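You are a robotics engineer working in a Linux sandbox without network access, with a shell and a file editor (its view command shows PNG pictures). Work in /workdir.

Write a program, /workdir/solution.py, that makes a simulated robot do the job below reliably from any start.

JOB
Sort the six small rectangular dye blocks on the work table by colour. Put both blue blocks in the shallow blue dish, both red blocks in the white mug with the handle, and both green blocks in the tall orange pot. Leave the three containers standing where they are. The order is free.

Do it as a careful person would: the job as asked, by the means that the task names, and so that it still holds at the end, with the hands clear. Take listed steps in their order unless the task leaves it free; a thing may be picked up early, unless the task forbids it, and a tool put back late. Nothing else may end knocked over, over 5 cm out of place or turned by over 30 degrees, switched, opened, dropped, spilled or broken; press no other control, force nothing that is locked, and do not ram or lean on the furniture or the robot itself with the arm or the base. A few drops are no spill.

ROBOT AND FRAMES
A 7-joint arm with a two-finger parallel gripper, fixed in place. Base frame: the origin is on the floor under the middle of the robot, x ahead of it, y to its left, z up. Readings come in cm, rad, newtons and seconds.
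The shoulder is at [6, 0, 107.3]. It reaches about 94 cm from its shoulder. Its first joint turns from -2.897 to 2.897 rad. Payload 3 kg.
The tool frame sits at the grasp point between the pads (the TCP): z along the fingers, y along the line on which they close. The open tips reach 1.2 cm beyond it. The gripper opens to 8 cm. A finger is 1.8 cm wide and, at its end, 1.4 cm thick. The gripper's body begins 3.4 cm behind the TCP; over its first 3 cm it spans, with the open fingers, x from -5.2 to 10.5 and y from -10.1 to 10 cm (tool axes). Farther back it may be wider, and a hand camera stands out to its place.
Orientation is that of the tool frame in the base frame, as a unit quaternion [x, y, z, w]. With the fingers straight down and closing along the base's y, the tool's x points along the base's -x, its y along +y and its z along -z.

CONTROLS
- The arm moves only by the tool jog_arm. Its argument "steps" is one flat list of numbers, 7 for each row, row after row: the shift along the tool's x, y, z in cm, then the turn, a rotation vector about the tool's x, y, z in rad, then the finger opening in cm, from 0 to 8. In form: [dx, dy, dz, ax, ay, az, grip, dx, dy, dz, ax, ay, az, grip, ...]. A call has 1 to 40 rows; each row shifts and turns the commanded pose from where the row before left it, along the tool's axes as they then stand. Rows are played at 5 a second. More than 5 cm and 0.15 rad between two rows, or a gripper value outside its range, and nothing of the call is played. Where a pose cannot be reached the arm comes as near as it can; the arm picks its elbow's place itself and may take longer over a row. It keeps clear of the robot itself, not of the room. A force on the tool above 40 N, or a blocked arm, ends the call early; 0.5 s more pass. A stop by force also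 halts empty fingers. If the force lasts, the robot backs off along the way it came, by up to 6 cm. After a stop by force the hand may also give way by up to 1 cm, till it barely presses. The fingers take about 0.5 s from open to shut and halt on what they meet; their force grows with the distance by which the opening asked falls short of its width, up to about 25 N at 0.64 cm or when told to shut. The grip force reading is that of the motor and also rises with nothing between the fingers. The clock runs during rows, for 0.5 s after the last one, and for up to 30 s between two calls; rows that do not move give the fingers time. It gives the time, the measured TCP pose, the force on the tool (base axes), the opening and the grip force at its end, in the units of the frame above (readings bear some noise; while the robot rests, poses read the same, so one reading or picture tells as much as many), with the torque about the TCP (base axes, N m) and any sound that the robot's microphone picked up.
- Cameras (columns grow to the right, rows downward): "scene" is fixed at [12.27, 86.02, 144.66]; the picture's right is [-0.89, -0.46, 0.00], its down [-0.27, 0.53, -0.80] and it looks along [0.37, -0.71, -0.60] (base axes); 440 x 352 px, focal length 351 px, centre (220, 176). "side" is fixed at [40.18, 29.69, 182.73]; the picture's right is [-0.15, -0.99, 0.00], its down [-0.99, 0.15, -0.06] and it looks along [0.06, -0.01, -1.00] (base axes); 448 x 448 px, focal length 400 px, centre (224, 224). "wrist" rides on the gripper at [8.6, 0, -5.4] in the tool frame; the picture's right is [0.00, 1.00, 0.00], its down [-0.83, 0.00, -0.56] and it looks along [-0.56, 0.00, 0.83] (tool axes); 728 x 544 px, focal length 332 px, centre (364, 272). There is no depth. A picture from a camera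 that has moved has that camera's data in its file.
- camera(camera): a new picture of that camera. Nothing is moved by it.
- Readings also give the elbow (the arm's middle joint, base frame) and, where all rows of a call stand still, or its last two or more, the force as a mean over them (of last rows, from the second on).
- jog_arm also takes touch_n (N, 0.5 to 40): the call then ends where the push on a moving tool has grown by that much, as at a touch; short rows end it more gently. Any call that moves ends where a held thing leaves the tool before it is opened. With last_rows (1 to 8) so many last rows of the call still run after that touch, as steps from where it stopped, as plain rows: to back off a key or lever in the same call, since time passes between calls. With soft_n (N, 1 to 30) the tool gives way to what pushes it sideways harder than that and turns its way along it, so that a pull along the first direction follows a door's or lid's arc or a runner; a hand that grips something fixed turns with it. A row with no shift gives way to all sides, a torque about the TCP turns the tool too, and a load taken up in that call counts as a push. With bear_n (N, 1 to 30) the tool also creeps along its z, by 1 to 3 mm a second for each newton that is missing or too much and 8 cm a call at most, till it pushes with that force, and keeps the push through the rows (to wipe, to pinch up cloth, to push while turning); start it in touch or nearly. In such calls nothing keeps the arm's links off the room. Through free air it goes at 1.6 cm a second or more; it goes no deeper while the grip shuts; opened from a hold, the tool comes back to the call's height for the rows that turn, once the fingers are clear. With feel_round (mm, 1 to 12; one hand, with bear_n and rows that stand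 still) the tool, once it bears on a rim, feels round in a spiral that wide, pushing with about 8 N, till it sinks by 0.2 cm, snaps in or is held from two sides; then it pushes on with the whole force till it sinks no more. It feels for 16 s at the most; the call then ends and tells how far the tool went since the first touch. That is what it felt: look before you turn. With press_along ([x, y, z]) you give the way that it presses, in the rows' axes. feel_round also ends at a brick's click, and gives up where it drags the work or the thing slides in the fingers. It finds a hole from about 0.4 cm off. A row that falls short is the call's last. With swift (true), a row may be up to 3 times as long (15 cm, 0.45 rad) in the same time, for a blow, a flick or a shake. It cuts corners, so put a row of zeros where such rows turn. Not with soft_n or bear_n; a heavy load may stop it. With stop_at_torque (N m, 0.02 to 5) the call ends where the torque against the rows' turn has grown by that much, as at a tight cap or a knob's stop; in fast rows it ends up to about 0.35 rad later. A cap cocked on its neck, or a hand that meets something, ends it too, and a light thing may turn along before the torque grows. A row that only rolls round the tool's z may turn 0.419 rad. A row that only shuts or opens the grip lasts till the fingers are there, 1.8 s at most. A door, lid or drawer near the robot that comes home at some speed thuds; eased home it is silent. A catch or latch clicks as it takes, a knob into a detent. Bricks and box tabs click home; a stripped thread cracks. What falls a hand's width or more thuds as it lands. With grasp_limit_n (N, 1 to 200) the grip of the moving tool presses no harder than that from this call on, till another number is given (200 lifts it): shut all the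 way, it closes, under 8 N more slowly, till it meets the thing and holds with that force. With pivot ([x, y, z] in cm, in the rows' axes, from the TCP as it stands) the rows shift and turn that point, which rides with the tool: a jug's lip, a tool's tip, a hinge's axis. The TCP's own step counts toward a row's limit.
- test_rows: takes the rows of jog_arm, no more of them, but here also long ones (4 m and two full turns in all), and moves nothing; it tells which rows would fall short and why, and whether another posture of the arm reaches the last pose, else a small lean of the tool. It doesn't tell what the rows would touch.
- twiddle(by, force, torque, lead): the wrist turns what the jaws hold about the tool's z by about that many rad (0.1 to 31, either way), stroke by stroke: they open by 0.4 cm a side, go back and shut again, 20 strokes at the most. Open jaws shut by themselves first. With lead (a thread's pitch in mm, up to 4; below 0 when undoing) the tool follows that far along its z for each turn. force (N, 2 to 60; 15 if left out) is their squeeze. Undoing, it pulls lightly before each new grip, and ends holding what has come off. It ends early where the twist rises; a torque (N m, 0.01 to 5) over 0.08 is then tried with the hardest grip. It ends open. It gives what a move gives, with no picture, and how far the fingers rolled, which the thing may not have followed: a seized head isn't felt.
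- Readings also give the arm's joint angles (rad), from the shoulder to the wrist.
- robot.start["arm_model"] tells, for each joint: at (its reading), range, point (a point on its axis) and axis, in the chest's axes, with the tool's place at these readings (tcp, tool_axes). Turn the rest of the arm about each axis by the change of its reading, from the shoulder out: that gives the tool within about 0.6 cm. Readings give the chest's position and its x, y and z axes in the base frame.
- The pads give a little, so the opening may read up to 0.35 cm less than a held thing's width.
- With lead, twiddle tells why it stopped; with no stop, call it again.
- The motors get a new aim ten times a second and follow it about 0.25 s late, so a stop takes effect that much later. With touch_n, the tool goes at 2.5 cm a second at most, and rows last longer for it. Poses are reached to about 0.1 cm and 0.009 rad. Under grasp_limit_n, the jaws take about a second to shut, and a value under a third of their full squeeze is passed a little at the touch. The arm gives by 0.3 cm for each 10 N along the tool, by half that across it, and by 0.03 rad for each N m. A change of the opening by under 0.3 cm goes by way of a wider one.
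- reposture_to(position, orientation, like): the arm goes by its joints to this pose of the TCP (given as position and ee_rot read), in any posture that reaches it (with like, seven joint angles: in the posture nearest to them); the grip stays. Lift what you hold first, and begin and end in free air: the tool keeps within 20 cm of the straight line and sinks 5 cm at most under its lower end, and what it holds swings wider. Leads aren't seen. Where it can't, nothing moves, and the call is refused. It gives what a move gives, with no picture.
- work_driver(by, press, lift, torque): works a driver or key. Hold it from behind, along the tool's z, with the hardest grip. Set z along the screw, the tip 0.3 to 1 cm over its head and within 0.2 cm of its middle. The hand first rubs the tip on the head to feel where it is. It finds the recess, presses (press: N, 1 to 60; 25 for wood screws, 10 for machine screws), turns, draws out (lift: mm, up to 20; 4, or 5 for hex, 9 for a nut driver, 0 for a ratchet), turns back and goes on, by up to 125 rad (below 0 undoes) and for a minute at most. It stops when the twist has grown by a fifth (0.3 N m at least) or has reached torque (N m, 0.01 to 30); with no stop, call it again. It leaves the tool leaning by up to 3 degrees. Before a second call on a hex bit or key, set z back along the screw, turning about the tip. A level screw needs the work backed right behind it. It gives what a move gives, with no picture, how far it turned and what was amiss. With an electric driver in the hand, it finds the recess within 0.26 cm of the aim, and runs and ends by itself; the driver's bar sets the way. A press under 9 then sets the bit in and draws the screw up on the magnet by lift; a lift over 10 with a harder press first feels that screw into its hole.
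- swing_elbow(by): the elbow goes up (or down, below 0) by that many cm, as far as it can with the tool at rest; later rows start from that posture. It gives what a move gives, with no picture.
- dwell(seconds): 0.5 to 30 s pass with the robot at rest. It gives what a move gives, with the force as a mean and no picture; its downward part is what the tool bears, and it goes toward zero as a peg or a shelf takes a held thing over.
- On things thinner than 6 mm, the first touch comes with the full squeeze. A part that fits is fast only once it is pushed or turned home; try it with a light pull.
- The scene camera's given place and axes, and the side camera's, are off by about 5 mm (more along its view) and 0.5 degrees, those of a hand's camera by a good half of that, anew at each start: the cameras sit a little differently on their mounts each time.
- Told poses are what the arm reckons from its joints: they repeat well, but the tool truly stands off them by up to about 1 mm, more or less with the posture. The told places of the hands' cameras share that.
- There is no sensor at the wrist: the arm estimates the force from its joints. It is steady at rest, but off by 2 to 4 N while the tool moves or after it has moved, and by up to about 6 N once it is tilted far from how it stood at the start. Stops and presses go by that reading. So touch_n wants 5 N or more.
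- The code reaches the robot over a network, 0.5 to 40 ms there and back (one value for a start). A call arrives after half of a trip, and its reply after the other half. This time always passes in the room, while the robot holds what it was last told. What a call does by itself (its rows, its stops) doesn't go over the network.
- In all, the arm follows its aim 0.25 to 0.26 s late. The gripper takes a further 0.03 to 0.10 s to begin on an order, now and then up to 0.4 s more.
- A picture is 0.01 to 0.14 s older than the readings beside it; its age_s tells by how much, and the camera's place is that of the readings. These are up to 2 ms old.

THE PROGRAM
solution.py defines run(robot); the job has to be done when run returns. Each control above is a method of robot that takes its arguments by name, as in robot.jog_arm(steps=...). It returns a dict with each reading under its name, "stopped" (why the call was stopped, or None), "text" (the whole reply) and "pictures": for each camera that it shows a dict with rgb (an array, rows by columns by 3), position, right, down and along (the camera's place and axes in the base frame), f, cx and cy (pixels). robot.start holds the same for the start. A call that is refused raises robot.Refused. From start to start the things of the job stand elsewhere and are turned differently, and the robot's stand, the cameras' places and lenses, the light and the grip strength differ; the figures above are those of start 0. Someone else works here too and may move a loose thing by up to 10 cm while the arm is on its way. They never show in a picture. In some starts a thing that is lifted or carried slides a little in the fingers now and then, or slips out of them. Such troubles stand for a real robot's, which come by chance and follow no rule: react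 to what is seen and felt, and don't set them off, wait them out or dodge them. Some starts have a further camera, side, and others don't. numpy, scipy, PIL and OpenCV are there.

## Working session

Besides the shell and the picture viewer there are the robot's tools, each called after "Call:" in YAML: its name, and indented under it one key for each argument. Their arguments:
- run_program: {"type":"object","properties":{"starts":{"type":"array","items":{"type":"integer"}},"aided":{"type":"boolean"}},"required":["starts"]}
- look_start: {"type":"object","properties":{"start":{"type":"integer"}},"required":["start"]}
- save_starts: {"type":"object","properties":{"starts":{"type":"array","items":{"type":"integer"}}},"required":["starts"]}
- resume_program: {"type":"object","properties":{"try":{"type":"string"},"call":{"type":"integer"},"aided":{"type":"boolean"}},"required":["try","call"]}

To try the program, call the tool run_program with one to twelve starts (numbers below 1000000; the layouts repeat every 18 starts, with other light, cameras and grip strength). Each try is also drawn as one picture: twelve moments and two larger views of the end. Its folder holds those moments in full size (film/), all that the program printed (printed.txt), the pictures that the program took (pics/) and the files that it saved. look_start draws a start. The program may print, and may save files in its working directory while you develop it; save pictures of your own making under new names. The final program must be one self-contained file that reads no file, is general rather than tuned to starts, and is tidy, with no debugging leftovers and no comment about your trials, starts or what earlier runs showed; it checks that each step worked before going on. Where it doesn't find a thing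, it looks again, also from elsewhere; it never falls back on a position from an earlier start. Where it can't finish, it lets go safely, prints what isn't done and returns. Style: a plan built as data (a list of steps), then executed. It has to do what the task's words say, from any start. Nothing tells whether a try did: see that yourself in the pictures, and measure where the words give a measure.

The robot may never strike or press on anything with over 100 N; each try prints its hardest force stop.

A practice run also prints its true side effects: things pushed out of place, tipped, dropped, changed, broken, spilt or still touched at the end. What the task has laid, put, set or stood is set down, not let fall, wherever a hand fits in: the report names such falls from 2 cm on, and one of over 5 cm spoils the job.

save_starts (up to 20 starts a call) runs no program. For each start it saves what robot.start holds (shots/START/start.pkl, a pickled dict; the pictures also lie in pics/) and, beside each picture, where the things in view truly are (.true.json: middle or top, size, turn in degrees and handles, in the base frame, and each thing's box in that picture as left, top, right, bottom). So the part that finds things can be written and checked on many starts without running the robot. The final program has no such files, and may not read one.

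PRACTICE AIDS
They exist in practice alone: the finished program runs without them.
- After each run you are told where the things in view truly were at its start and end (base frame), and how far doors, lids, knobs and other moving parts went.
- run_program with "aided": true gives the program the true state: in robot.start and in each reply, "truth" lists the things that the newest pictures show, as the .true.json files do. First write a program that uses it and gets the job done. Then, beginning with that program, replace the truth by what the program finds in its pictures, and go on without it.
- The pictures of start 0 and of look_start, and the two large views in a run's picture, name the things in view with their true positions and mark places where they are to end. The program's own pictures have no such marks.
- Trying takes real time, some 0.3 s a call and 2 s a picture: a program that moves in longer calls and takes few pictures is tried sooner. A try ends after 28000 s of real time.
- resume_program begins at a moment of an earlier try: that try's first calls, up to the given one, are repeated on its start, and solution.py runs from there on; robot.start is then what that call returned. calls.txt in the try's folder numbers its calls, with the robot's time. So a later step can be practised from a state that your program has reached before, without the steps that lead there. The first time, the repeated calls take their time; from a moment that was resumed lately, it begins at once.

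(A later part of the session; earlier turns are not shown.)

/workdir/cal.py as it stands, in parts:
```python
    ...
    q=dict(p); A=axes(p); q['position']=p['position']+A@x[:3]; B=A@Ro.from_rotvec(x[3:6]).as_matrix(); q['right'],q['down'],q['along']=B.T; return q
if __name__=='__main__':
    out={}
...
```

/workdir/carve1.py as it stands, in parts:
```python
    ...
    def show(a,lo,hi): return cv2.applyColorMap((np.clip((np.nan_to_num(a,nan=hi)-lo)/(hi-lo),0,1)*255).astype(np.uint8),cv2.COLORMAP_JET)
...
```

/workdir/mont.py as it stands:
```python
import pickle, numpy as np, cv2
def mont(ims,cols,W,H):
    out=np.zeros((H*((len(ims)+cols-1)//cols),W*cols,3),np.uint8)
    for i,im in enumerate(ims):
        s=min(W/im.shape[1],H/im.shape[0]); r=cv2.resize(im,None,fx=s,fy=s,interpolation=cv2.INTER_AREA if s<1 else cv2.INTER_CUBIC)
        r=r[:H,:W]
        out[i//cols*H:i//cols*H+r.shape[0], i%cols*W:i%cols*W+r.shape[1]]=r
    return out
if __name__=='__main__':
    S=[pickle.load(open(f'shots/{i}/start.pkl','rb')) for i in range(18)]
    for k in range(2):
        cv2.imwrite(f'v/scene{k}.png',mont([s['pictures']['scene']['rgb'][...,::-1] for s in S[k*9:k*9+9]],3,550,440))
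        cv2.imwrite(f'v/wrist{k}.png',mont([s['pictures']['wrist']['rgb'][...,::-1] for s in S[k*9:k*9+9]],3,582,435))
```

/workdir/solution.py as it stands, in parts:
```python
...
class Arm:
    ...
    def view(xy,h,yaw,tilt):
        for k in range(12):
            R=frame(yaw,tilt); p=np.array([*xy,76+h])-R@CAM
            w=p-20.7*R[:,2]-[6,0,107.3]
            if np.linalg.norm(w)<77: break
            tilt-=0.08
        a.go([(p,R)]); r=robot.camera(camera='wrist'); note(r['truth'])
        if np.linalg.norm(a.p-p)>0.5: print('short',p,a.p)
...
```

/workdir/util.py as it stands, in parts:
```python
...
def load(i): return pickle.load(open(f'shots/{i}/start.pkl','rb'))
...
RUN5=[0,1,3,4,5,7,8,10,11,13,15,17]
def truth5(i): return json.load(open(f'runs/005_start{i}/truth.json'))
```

View /workdir/v/o.png

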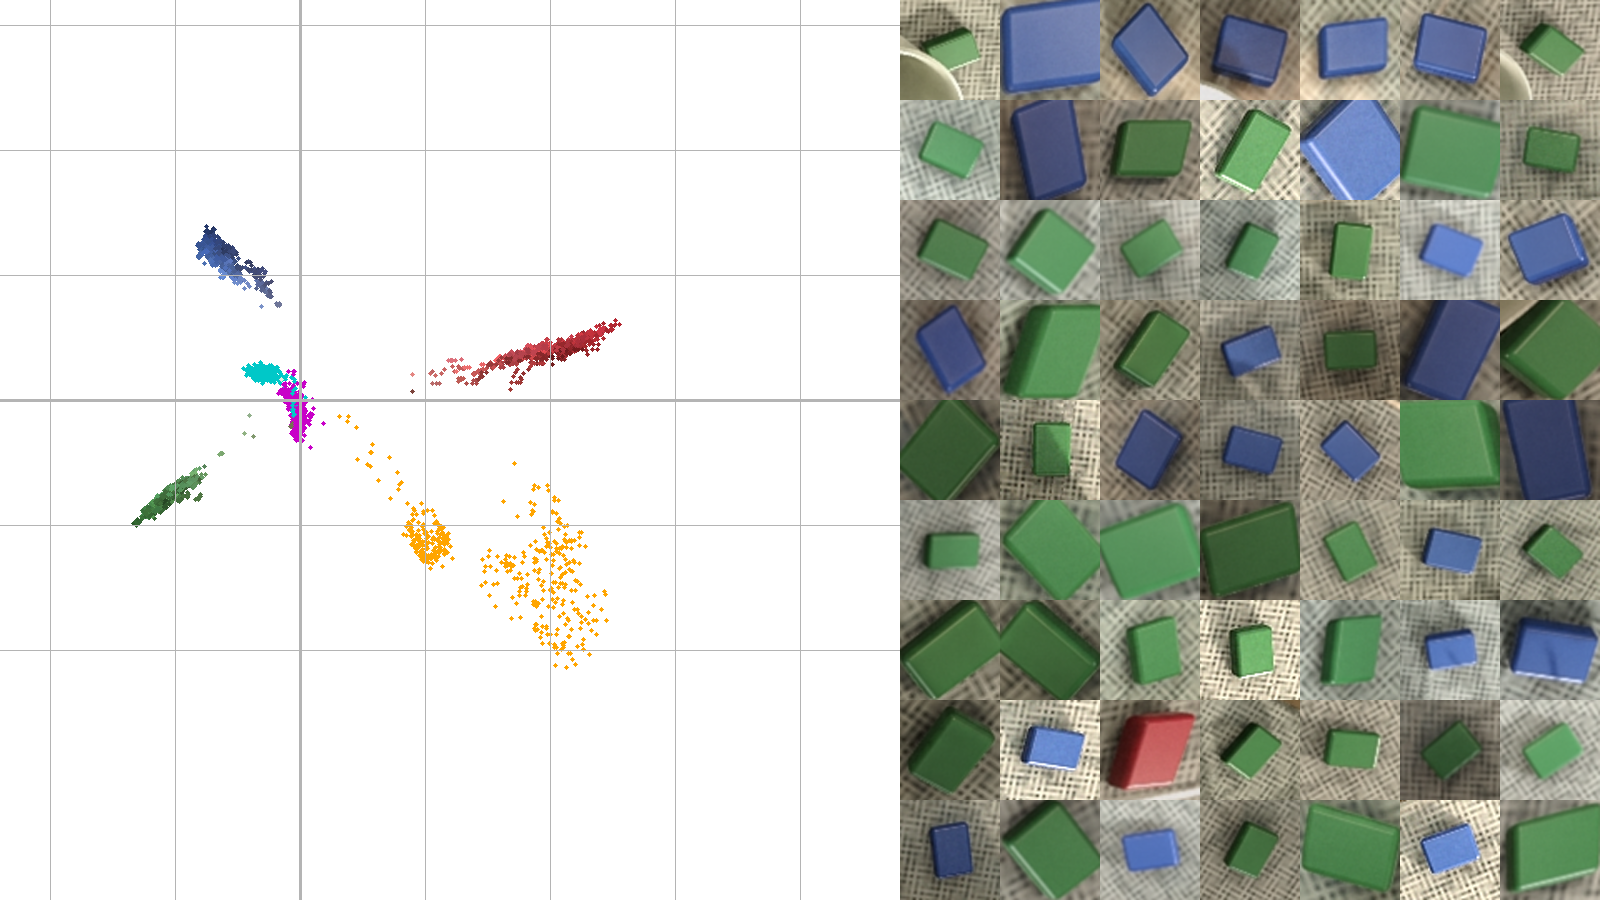

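```bash
cd /workdir; mkdir -p parts; cat > parts/a_head.py <<'E'
"""Sort six dye blocks by colour: blue into the dish, red into the mug, green into the pot.

Lengths are in cm and angles in rad, in the base frame unless said otherwise.
"""
import itertools
from dataclasses import dataclass, field, replace

import cv2
import numpy as np
from scipy import ndimage
from scipy.optimize import least_squares
from scipy.spatial.transform import Rotation


@dataclass(frozen=True)
class Shape:
    """A round container: outer and inner radius of the rim, height of rim and floor."""
    radius: float
    inner: float
    height: float
    floor: float


# The job
HOME_OF = {"green": "pot", "red": "mug", "blue": "dish"}
BLOCKS_PER_COLOUR = 2
BLOCK_SIZE = (3.5, 2.5, 1.2)
SHAPES = {"pot": Shape(4.2, 3.95, 11.5, 0.6),
          "mug": Shape(4.7, 4.3, 9.4, 0.6),
          "dish": Shape(6.2, 5.95, 2.1, 0.4)}
HANDLE_REACH, HANDLE_TOP = 7.2, 8.4
USUAL_TABLE_HEIGHT = 75.0

# Colours in the plane (log R/G, log B/G): hue, its tolerance (degrees) and least strength
TINTS = {"red": (10, 22, 0.45), "green": (-143, 24, 0.28), "blue": (115, 22, 0.32),
         "pot": (-40, 24, 0.45), "dish": (146, 30, 0.09)}

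# The robot
SHOULDER = np.array([6.0, 0.0, 107.3])
WRIST_CAMERA = np.array([8.6, 0.0, -5.4])


def unit(angle):
    return np.stack([np.cos(angle), np.sin(angle)], -1)


def norm(vectors):
    return np.linalg.norm(vectors, axis=-1)


def lifted(xy, z):
    xy = np.asarray(xy, float)
    return np.concatenate([xy, np.broadcast_to(np.asarray(z, float)[..., None], xy.shape[:-1] + (1,))], -1)


def circle(centre, radius, count=48):
    return centre + radius * unit(np.arange(count) * 2 * np.pi / count)


def blur(image, sigma):
    return cv2.GaussianBlur(image, (0, 0), sigma)
E
cat > parts/b_see.py <<'E'


# ---------------------------------------------------------------- pictures

class Grid:
    """A square of cells in a level plane; columns run along x and rows along y."""

    def __init__(self, centre, half, per_cm):
        self.per_cm = per_cm
        self.count = int(2 * half * per_cm) + 1
        self.corner = np.asarray(centre, float) - (self.count - 1) / 2 / per_cm

    def place(self, cell):
        return self.corner + np.asarray(cell) / self.per_cm

    def cell(self, xy):
        return (np.asarray(xy) - self.corner) * self.per_cm

    def places(self):
        return self.place(np.stack(np.meshgrid(*[np.arange(self.count)] * 2), -1))

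    def read(self, image, xy):
        cell = np.clip(np.rint(self.cell(xy)).astype(int), 0, self.count - 1)
        return image[cell[..., 1], cell[..., 0]]


class View:
    """One picture with its camera's geometry and its colour-balanced channels."""

    def __init__(self, picture, opening=None):
        self.told_place = np.array(picture["position"], float)
        told = np.stack([picture[k] for k in ("right", "down", "along")], 1)
        self.told_axes = Rotation.from_matrix(told).as_matrix()
        self.place, self.axes = self.told_place, self.told_axes
        self.lens = np.array([[picture["f"], 0, picture["cx"] - 0.5],
                              [0, picture["f"], picture["cy"] - 0.5], [0, 0, 1]])
        rgb = np.ascontiguousarray(picture["rgb"], np.uint8)
        self.grey = cv2.cvtColor(rgb, cv2.COLOR_RGB2GRAY)
        self.light = np.log(self.grey.astype(np.float32) + 15)
        logs = np.log(blur(rgb.astype(np.float32), 0.7) + 12)
        chroma = logs[..., [0, 2]] - logs[..., [1]]
        neutral = np.abs(chroma).max(-1) < 0.25
        self.chroma = chroma - (np.median(chroma[neutral], 0) if neutral.any() else 0)
        self.open = np.ones(self.grey.shape, np.uint8)
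        if opening is not None:
            self.open[self.finger_mask(opening) > 0] = 0

    def finger_mask(self, opening):
        """Where the fingers stand in a picture of the wrist camera."""
        axes = np.array([[0, 1, 0], [-0.826, 0, -0.563], [-0.563, 0, 0.826]])
        mask = np.zeros(self.grey.shape, np.uint8)
        for side in (-1, 1):
            outline = [(x, side * (opening / 2 + y), z) for x in (-1.3, 1.3)
                       for y, z in ((-0.4, 1.5), (1.9, 1.5), (3.1, -2.2), (3.1, -3.6), (-0.4, -3.6))]
            pixels = (np.array(outline) - WRIST_CAMERA) @ axes.T @ self.lens.T
            cv2.fillConvexPoly(mask, cv2.convexHull(np.int32(pixels[:, :2] / pixels[:, 2:])), 1)
        return mask

    def remount(self, shift, turn):
        """Correct the camera's told pose by a shift and a turn in its own axes."""
        self.place = self.told_place + self.told_axes @ shift
        self.axes = self.told_axes @ Rotation.from_rotvec(turn).as_matrix()

    def project(self, points):
        pixels = (np.asarray(points) - self.place) @ self.axes @ self.lens.T
        return pixels[..., :2] / np.maximum(pixels[..., 2:], 1e-2)

    def rays(self, pixels):
        return lifted(pixels, 1.0) @ np.linalg.inv(self.lens).T

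    def cast(self, pixels, z):
        """The places at height z that these pixels show."""
        rays = self.rays(pixels) @ self.axes.T
        return self.place[:2] + rays[..., :2] * (z - self.place[2]) / np.minimum(rays[..., 2:], -1e-3)

    def read(self, image, points):
        """The image's values at these points, and 0 outside the picture."""
        u, v = np.moveaxis(np.rint(self.project(points)).astype(int), -1, 0)
        inside = (u >= 0) & (u < image.shape[1]) & (v >= 0) & (v < image.shape[0])
        return np.where(inside, image[v * inside, u * inside], 0)

    def flatten(self, image, grid, z, border=cv2.BORDER_CONSTANT):
        """The image laid on the grid at height z."""
        plane = np.array([[1 / grid.per_cm, 0, grid.corner[0]], [0, 1 / grid.per_cm, grid.corner[1]], [0, 0, z]])
        plane[:, 2] -= self.place
        flat = cv2.warpPerspective(image, self.lens @ self.axes.T @ plane, (grid.count, grid.count),
                                   flags=cv2.INTER_LINEAR | cv2.WARP_INVERSE_MAP, borderMode=border)
        if border == cv2.BORDER_CONSTANT:
            depth, steps = self.axes[:, 2] @ plane, np.arange(grid.count)
            flat[depth[0] * steps + depth[1] * steps[:, None] + depth[2] < 1] = 0
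        return flat

    def tinted(self, name):
        hue, tolerance, least = TINTS[name]
        along = self.chroma @ unit(np.radians(hue)).astype(np.float32)
        across = self.chroma @ unit(np.radians(hue + 90)).astype(np.float32)
        return ((along > least) & (np.abs(across) < along * np.tan(np.radians(tolerance)))).astype(np.uint8)

    def silhouette(self, points):
        mask = np.zeros(self.grey.shape, np.uint8)
        ahead = points[(points - self.place) @ self.axes[:, 2] > 1]
        if len(ahead):
            cv2.fillConvexPoly(mask, cv2.convexHull(np.int32(self.project(ahead))), 1)
        return mask


# ---------------------------------------------------------------- blocks

@dataclass(eq=False)
class Block:
    """A block as it lies: size is its length along yaw, its width and its height."""
    colour: str
    xy: np.ndarray
    yaw: float
    size: tuple
    base: float
    misfit: float

    def corners(self, grow=0.0):
        signs = np.array(list(itertools.product((-1, 1), repeat=3)))
        local = signs * (np.array(self.size) / 2 + grow)
        return Rotation.from_euler("z", self.yaw).apply(local) + [*self.xy, self.base + self.size[2] / 2]


def fit_block(view, colour, pixels, base):
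    """The block pose whose outline best matches these pixels; it may lie on any face."""
    length, width, height = BLOCK_SIZE
    rounding = 0.2
    normals = circle(np.zeros(2), 1.0, 24)
    design = lifted(normals, 1.0)
    solver = np.linalg.pinv(design)
    yaws = np.radians(np.arange(0, 180, 1.5))
    signs = np.array(list(itertools.product((-1, 1), repeat=3)))
    fits = []
    for size, doubt in (((length, width, height), 0), ((length, height, width), 0.03), ((width, height, length), 0.04)):
        middle = base + size[2] / 2
        outline = view.cast(pixels, middle)
        support = (outline @ normals.T).max(0)
        local = signs * (np.array(size) / 2 - rounding)
        turned = local[:, :1] * unit(yaws)[:, None] + local[:, 1:2] * unit(yaws + np.pi / 2)[:, None]
        scale = ((view.place[2] - middle) / (view.place[2] - middle - local[:, 2]))[:, None]
        centres = np.tile((solver @ support)[:2], (len(yaws), 1))
        for _ in range(2):
            seen = view.place[:2] + (centres[:, None] + turned - view.place[:2]) * scale
            gaps = support - (seen @ normals.T).max(1) - rounding
            change = gaps @ solver.T
            centres = centres + change[:, :2]
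        misfit = np.hypot((gaps - change @ design.T).std(1), 0.5 * change[:, 2]) + doubt
        best = np.argmin(misfit)
        fits.append(Block(colour, centres[best], yaws[best], size, base, misfit[best]))
    return min(fits, key=lambda block: block.misfit)


def find_blocks(view, base_at, allowed):
    """All patches of block colour and about block size; base_at gives the height under a place."""
    blocks = []
    for colour in HOME_OF:
        mask = cv2.morphologyEx(view.tinted(colour) & allowed, cv2.MORPH_OPEN, np.ones((3, 3), np.uint8))
        for contour in cv2.findContours(mask, cv2.RETR_EXTERNAL, cv2.CHAIN_APPROX_NONE)[0]:
            pixels = contour[:, 0].astype(float)
            base = base_at(view.cast(pixels.mean(0), base_at(None)))
            outline = np.float32(view.cast(pixels, base + 0.6))
            if not 2.0 < cv2.contourArea(outline) < 36:
                continue
            found = [fit_block(view, colour, pixels, base)]
            if found[0].misfit > 0.2 and cv2.contourArea(outline) > 15:
                along = (outline - outline.mean(0)) @ np.linalg.svd(outline - outline.mean(0), False)[2][0]
                pair = [fit_block(view, colour, pixels[half], base) for half in (along < 0, along >= 0)]
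                if max(block.misfit for block in pair) < 0.2:
                    found = pair
            blocks += [block for block in found if block.misfit < 0.45]
    return blocks


# ---------------------------------------------------------------- containers

def ring_kernels(radii, per_cm, width):
    half = int((max(radii) + 3 * width) * per_cm)
    x, y = np.meshgrid(*[np.arange(-half, half + 1) / per_cm] * 2)
    ring = sum(np.exp(-0.5 * ((np.hypot(x, y) - radius) / width) ** 2) for radius in radii)
    ring, angle = ring / ring.sum(), 2 * np.arctan2(y, x)
    return [np.float32(k) for k in (ring, ring * np.cos(angle), ring * np.sin(angle))]


def rim_scores(view, name, grid, table, radii, softness):
    """For each cell: how well the picture's edges follow this container's rim, centred there."""
    z = table + SHAPES[name].height - 0.1
    valid = cv2.erode(view.flatten(view.open, grid, z), np.ones((5, 5), np.uint8)).astype(np.float32)
    xx = yy = xy = 0
    for channel, weight in ((view.light, 1.0), (view.chroma[..., 0], 2.0), (view.chroma[..., 1], 2.0)):
        flat = blur(view.flatten(np.ascontiguousarray(channel), grid, z, cv2.BORDER_REPLICATE), softness * grid.per_cm)
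        gy, gx = np.gradient(flat * (weight * grid.per_cm))
        xx, yy, xy = xx + gx * gx, yy + gy * gy, xy + gx * gy
    strength = valid / (xx + yy + 0.25 ** 2)
    ring, cos2, sin2 = ring_kernels(radii, grid.per_cm, 0.6 / grid.per_cm)
    along = (cv2.filter2D((xx - yy) * strength, -1, cos2, borderType=cv2.BORDER_CONSTANT)
             + cv2.filter2D(2 * xy * strength, -1, sin2, borderType=cv2.BORDER_CONSTANT))
    return along / np.maximum(cv2.filter2D(valid, -1, ring, borderType=cv2.BORDER_CONSTANT), 0.7)


def colour_scores(view, name, grid, table):
    """For each cell: how far the disc inside the rim has this container's colour."""
    shape = SHAPES[name]
    z = table + shape.height
    half = int(shape.inner * grid.per_cm)
    disc = cv2.getStructuringElement(cv2.MORPH_ELLIPSE, (2 * half + 1,) * 2).astype(np.float32)

    def share(mask):
        flat = view.flatten(mask & view.open, grid, z).astype(np.float32)
        return cv2.filter2D(flat, -1, disc / disc.sum(), borderType=cv2.BORDER_CONSTANT)

    seen = np.maximum(share(view.open), 0.5)
    if name != "mug":
        return np.clip(share(view.tinted(name)) / seen / 0.4, 0, 1)
    pale = (norm(view.chroma) < 0.4) & (view.light > np.median(view.light) - 1.0)
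    return np.clip((share(pale & (view.tinted("dish") == 0)) / seen - 0.35) / 0.35, 0, 1)


def find_rim(view, name, table, centre, reach):
    """The best place for this container within reach of centre, and its score."""
    shape = SHAPES[name]
    grid = Grid(centre, reach + shape.radius + 1, 5)
    scores = rim_scores(view, name, grid, table, (shape.radius, shape.inner), 0.15)
    scores *= colour_scores(view, name, grid, table) * (norm(grid.places() - centre) <= reach)
    row, column = np.unravel_index(np.argmax(scores), scores.shape)
    place = grid.place([column, row])
    fine = Grid(place, shape.radius + 1.2, 20)
    sharp = rim_scores(view, name, fine, table, np.linspace(shape.inner, shape.radius, 5), 0.06)
    sharp = blur(sharp, 1.5) * (norm(fine.places() - place) < 0.5)
    return fine.place(np.unravel_index(np.argmax(sharp), sharp.shape)[::-1]), float(scores[row, column])
E
cat parts/a_head.py parts/b_see.py > see.py
cat > t_see.py <<'E'
from util import *
import see, time
from see import *
A=pickle.load(open('al5.pkl','rb'))
def centre(t):
    c=np.array(t['centre'][:2])
    return c-1.25*unit(np.radians(t['yaw'])) if t['name']=='white mug' else c
NM={'pot':'tool pot','mug':'white mug','dish':'wax cube dish'}
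errs=[];rim={n:[] for n in NM}
t0=time.time()
for i in RUN5:
    T=truth5(i); B=[t for t in T if t['name']=='dye block']; cen=np.mean([t['centre'][:2] for t in B],0)
    for k,p in enumerate(A[i]):
        v=View(p,8.0)
        for b in find_blocks(v,lambda xy:76.,v.open):
            d=[norm(b.xy-t['centre'][:2]) for t in B]; t=B[int(np.argmin(d))]
            dy=(np.degrees(b.yaw)-t['yaw']+90)%180-90
            errs.append((b.misfit,min(d),abs(dy),b.size[2]))
            if min(d)>2.5 and b.misfit<.25 and norm(b.xy-cen)<45: print('false',i,k,b.colour,b.xy.round(0),round(b.misfit,2),b.size,round(norm(b.xy-cen)))
        for n in NM:
            xy,s=find_rim(v,n,76,cen,40)
            cs=[centre(t) for t in T if t['name']==NM[n]]; c=min(cs,key=lambda c:norm(c-xy))
            vis=v.read(v.open,lifted(circle(c,SHAPES[n].radius),76+SHAPES[n].height)).mean()
            rim[n].append((s,norm(xy-c),vis,i,k,*xy))
print(time.time()-t0)
e=np.array(errs); e=e[e[:,1]<2.5]
for lo,hi in ((0,.05),(.05,.08),(.08,.12),(.12,.2),(.2,.45)):
    q=e[(e[:,0]>=lo)&(e[:,0]<hi)]
    if len(q): print(lo,hi,len(q),'pos',np.percentile(q[:,1],[50,95,100]).round(2),'yaw',np.percentile(q[:,2],[50,95,100]).round(1),'nonflat',(q[:,3]>1.3).sum())
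for n,r in rim.items():
    r=np.array(r); ok=r[:,1]<1
    print(n,'true scores',np.percentile(r[ok&(r[:,2]>.9),0],[0,5,50]).round(2),'err',np.percentile(r[ok&(r[:,2]>.9),1],[50,95,100]).round(2),'partial err',np.percentile(r[ok&(r[:,2]<=.9),1],[50,95,100]).round(2),'missed',(~ok&(r[:,2]>.9)).sum(),'of',(r[:,2]>.9).sum())
    f=r[~ok]; print(f[np.argsort(-f[:,0])[:4]].round(2).tolist())
E
python3 t_see.py
```

```text
44.499820709228516
0 0.05 20 pos [0.05 0.12 0.13] yaw [0.5 1.6 2.5] nonflat 0
0.05 0.08 147 pos [0.07 0.15 0.18] yaw [1. 2. 4.] nonflat 0
0.08 0.12 177 pos [0.07 0.15 0.53] yaw [1. 3. 6.] nonflat 1
0.12 0.2 35 pos [0.13 0.31 1.32] yaw [ 2.  10.4 80.5] nonflat 3
0.2 0.45 45 pos [0.79 1.34 1.52] yaw [30.5 83.  86. ] nonflat 30
pot true scores [0.92 0.93 0.96] err [0.1  0.2  0.24] partial err [0.13 0.25 0.25] missed 0 of 22
[[0.56, 28.91, 0.0, 13.0, 11.0, 78.1, 44.6], [0.39, 10.06, 0.0, 13.0, 6.0, 69.75, 20.3], [0.37, 6.51, 0.31, 5.0, 1.0, 65.62, 24.42], [0.37, 8.17, 0.31, 15.0, 1.0, 52.57, -36.53]]
mug true scores [0.47 0.49 0.67] err [0.2  0.32 0.38] partial err [0.17 0.34 0.79] missed 0 of 42
[[0.44, 28.04, 0.0, 13.0, 12.0, 66.3, 61.95], [0.4, 17.11, 0.35, 5.0, 8.0, 59.97, 51.27], [0.39, 22.31, 0.0, 1.0, 4.0, 72.65, 57.57], [0.39, 26.49, 0.0, 13.0, 11.0, 59.1, 66.8]]
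dish true scores [0.76 0.77 0.82] err [0.1  0.17 0.19] partial err [0.1  0.26 0.61] missed 0 of 40
[[0.45, 1.32, 0.35, 15.0, 9.0, 69.07, -18.68], [0.31, 1.7, 0.29, 15.0, 5.0, 68.52, -21.63], [0.23, 2.73, 0.23, 7.0, 10.0, 60.82, 36.47], [0.22, 2.78, 0.4, 17.0, 10.0, 60.23, 33.8]]
```

```bash
cd /workdir; cat > t_prof.py <<'E'
from util import *
import see
from see import *
A=pickle.load(open('al5.pkl','rb'))
NM={'pot':'tool pot','mug':'white mug','dish':'wax cube dish'}
crops=[]
for n in NM:
    prof=[];off=[]
    for i in RUN5:
        if i in(4,5): continue
        t=[t for t in truth5(i) if t['name']==NM[n]][0]; d=unit(np.radians(t['yaw'])); c=np.array(t['centre'][:2])-(1.1*d if n=='mug' else 0)
        for k,p in enumerate(A[i]):
            v=View(p,8.0); sh=SHAPES[n]
            if v.read(v.open,lifted(circle(c,sh.radius),76+sh.height)).mean()<.95: continue
            xy,s=find_rim(v,n,76,c,2); off.append([(xy-c)@d,(xy-c)@[-d[1],d[0]],(xy-c)@(xy-v.place[:2])/(v.place[2]-76-sh.height),norm(xy-v.place[:2])/(v.place[2]-76-sh.height)])
            g=Grid(xy,sh.radius+1.5,20)
            prof.append([rim_scores(v,n,g,76,[r],.06)[g.count//2,g.count//2] for r in sh.radius+np.arange(-.8,.31,.1)])
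            if k==5+list(['pot','dish','mug']).index(n) and len([1 for q in crops if q[0]==n])<5:
                g=Grid(xy,7.5,20); im=v.flatten(p['rgb'][...,::-1].copy(),g,76+sh.height-.1); 
                for q in g.cell(circle(xy,sh.radius,24)): cv2.circle(im,tuple(int(round(a)) for a in q),1,(0,0,255),-1)
                crops.append((n,im))
    print(n,np.round(sh.radius+np.arange(-.8,.31,.1),1),'\n',np.mean(prof,0).round(2),np.mean(off,0).round(2),np.std(off,0).round(2))
cv2.imwrite('v/o.png',mont([c[1] for c in crops],5,301,301))
src=open('see.py').read()
for r in (.1,.2,.3,.4):
    ns={}; exec(src.replace('rounding = 0.2',f'rounding = {r}').replace('best = np.argmin(misfit)','best = np.argmin(misfit); LOG.append((size[2],(gaps - change @ design.T).std(1)[best],change[best,2]))').replace('@dataclass(eq=False)','LOG=[]\n@dataclass(eq=False)').replace('@dataclass(frozen=True)','@dataclass'),sys.modules['__main__'].__dict__ if 0 else ns) if (sys:=__import__('sys')) else 0
    for i in RUN5[::2]:
        for p in A[i][::2]:
            v=ns['View'](p,8.0); ns['find_blocks'](v,lambda xy:76.,v.open)
    L=np.array(ns['LOG']); L=L[(L[:,0]<1.3)&(L[:,1]<.12)]; print(r,np.median(L[:,1:],0).round(3),L[:,2].std().round(3))
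E
python3 t_prof.py
```

```text
pot [3.4 3.5 3.6 3.7 3.8 3.9 4.  4.1 4.2 4.3 4.4 4.5] 
 [0.18 0.17 0.21 0.34 0.66 0.91 0.98 0.98 0.94 0.85 0.55 0.22] [-0.05  0.01  0.06  0.61] [0.11 0.08 0.07 0.3 ]
mug [3.9 4.  4.1 4.2 4.3 4.4 4.5 4.6 4.7 4.8 4.9 5. ] 
 [0.39 0.4  0.41 0.44 0.53 0.67 0.73 0.77 0.77 0.64 0.44 0.26] [-0.05  0.11  0.08  0.55] [0.1  0.12 0.1  0.42]
dish [5.4 5.5 5.6 5.7 5.8 5.9 6.  6.1 6.2 6.3 6.4 6.5] 
 [0.23 0.22 0.22 0.21 0.31 0.64 0.89 0.92 0.85 0.61 0.31 0.13] [ 0.04 -0.05 -0.02  0.5 ] [0.06 0.07 0.05 0.21]
0.1 [ 0.054 -0.201] 0.113
0.2 [ 0.041 -0.151] 0.152
0.3 [ 0.04  -0.104] 0.24
0.4 [ 0.037 -0.042] 0.227
```

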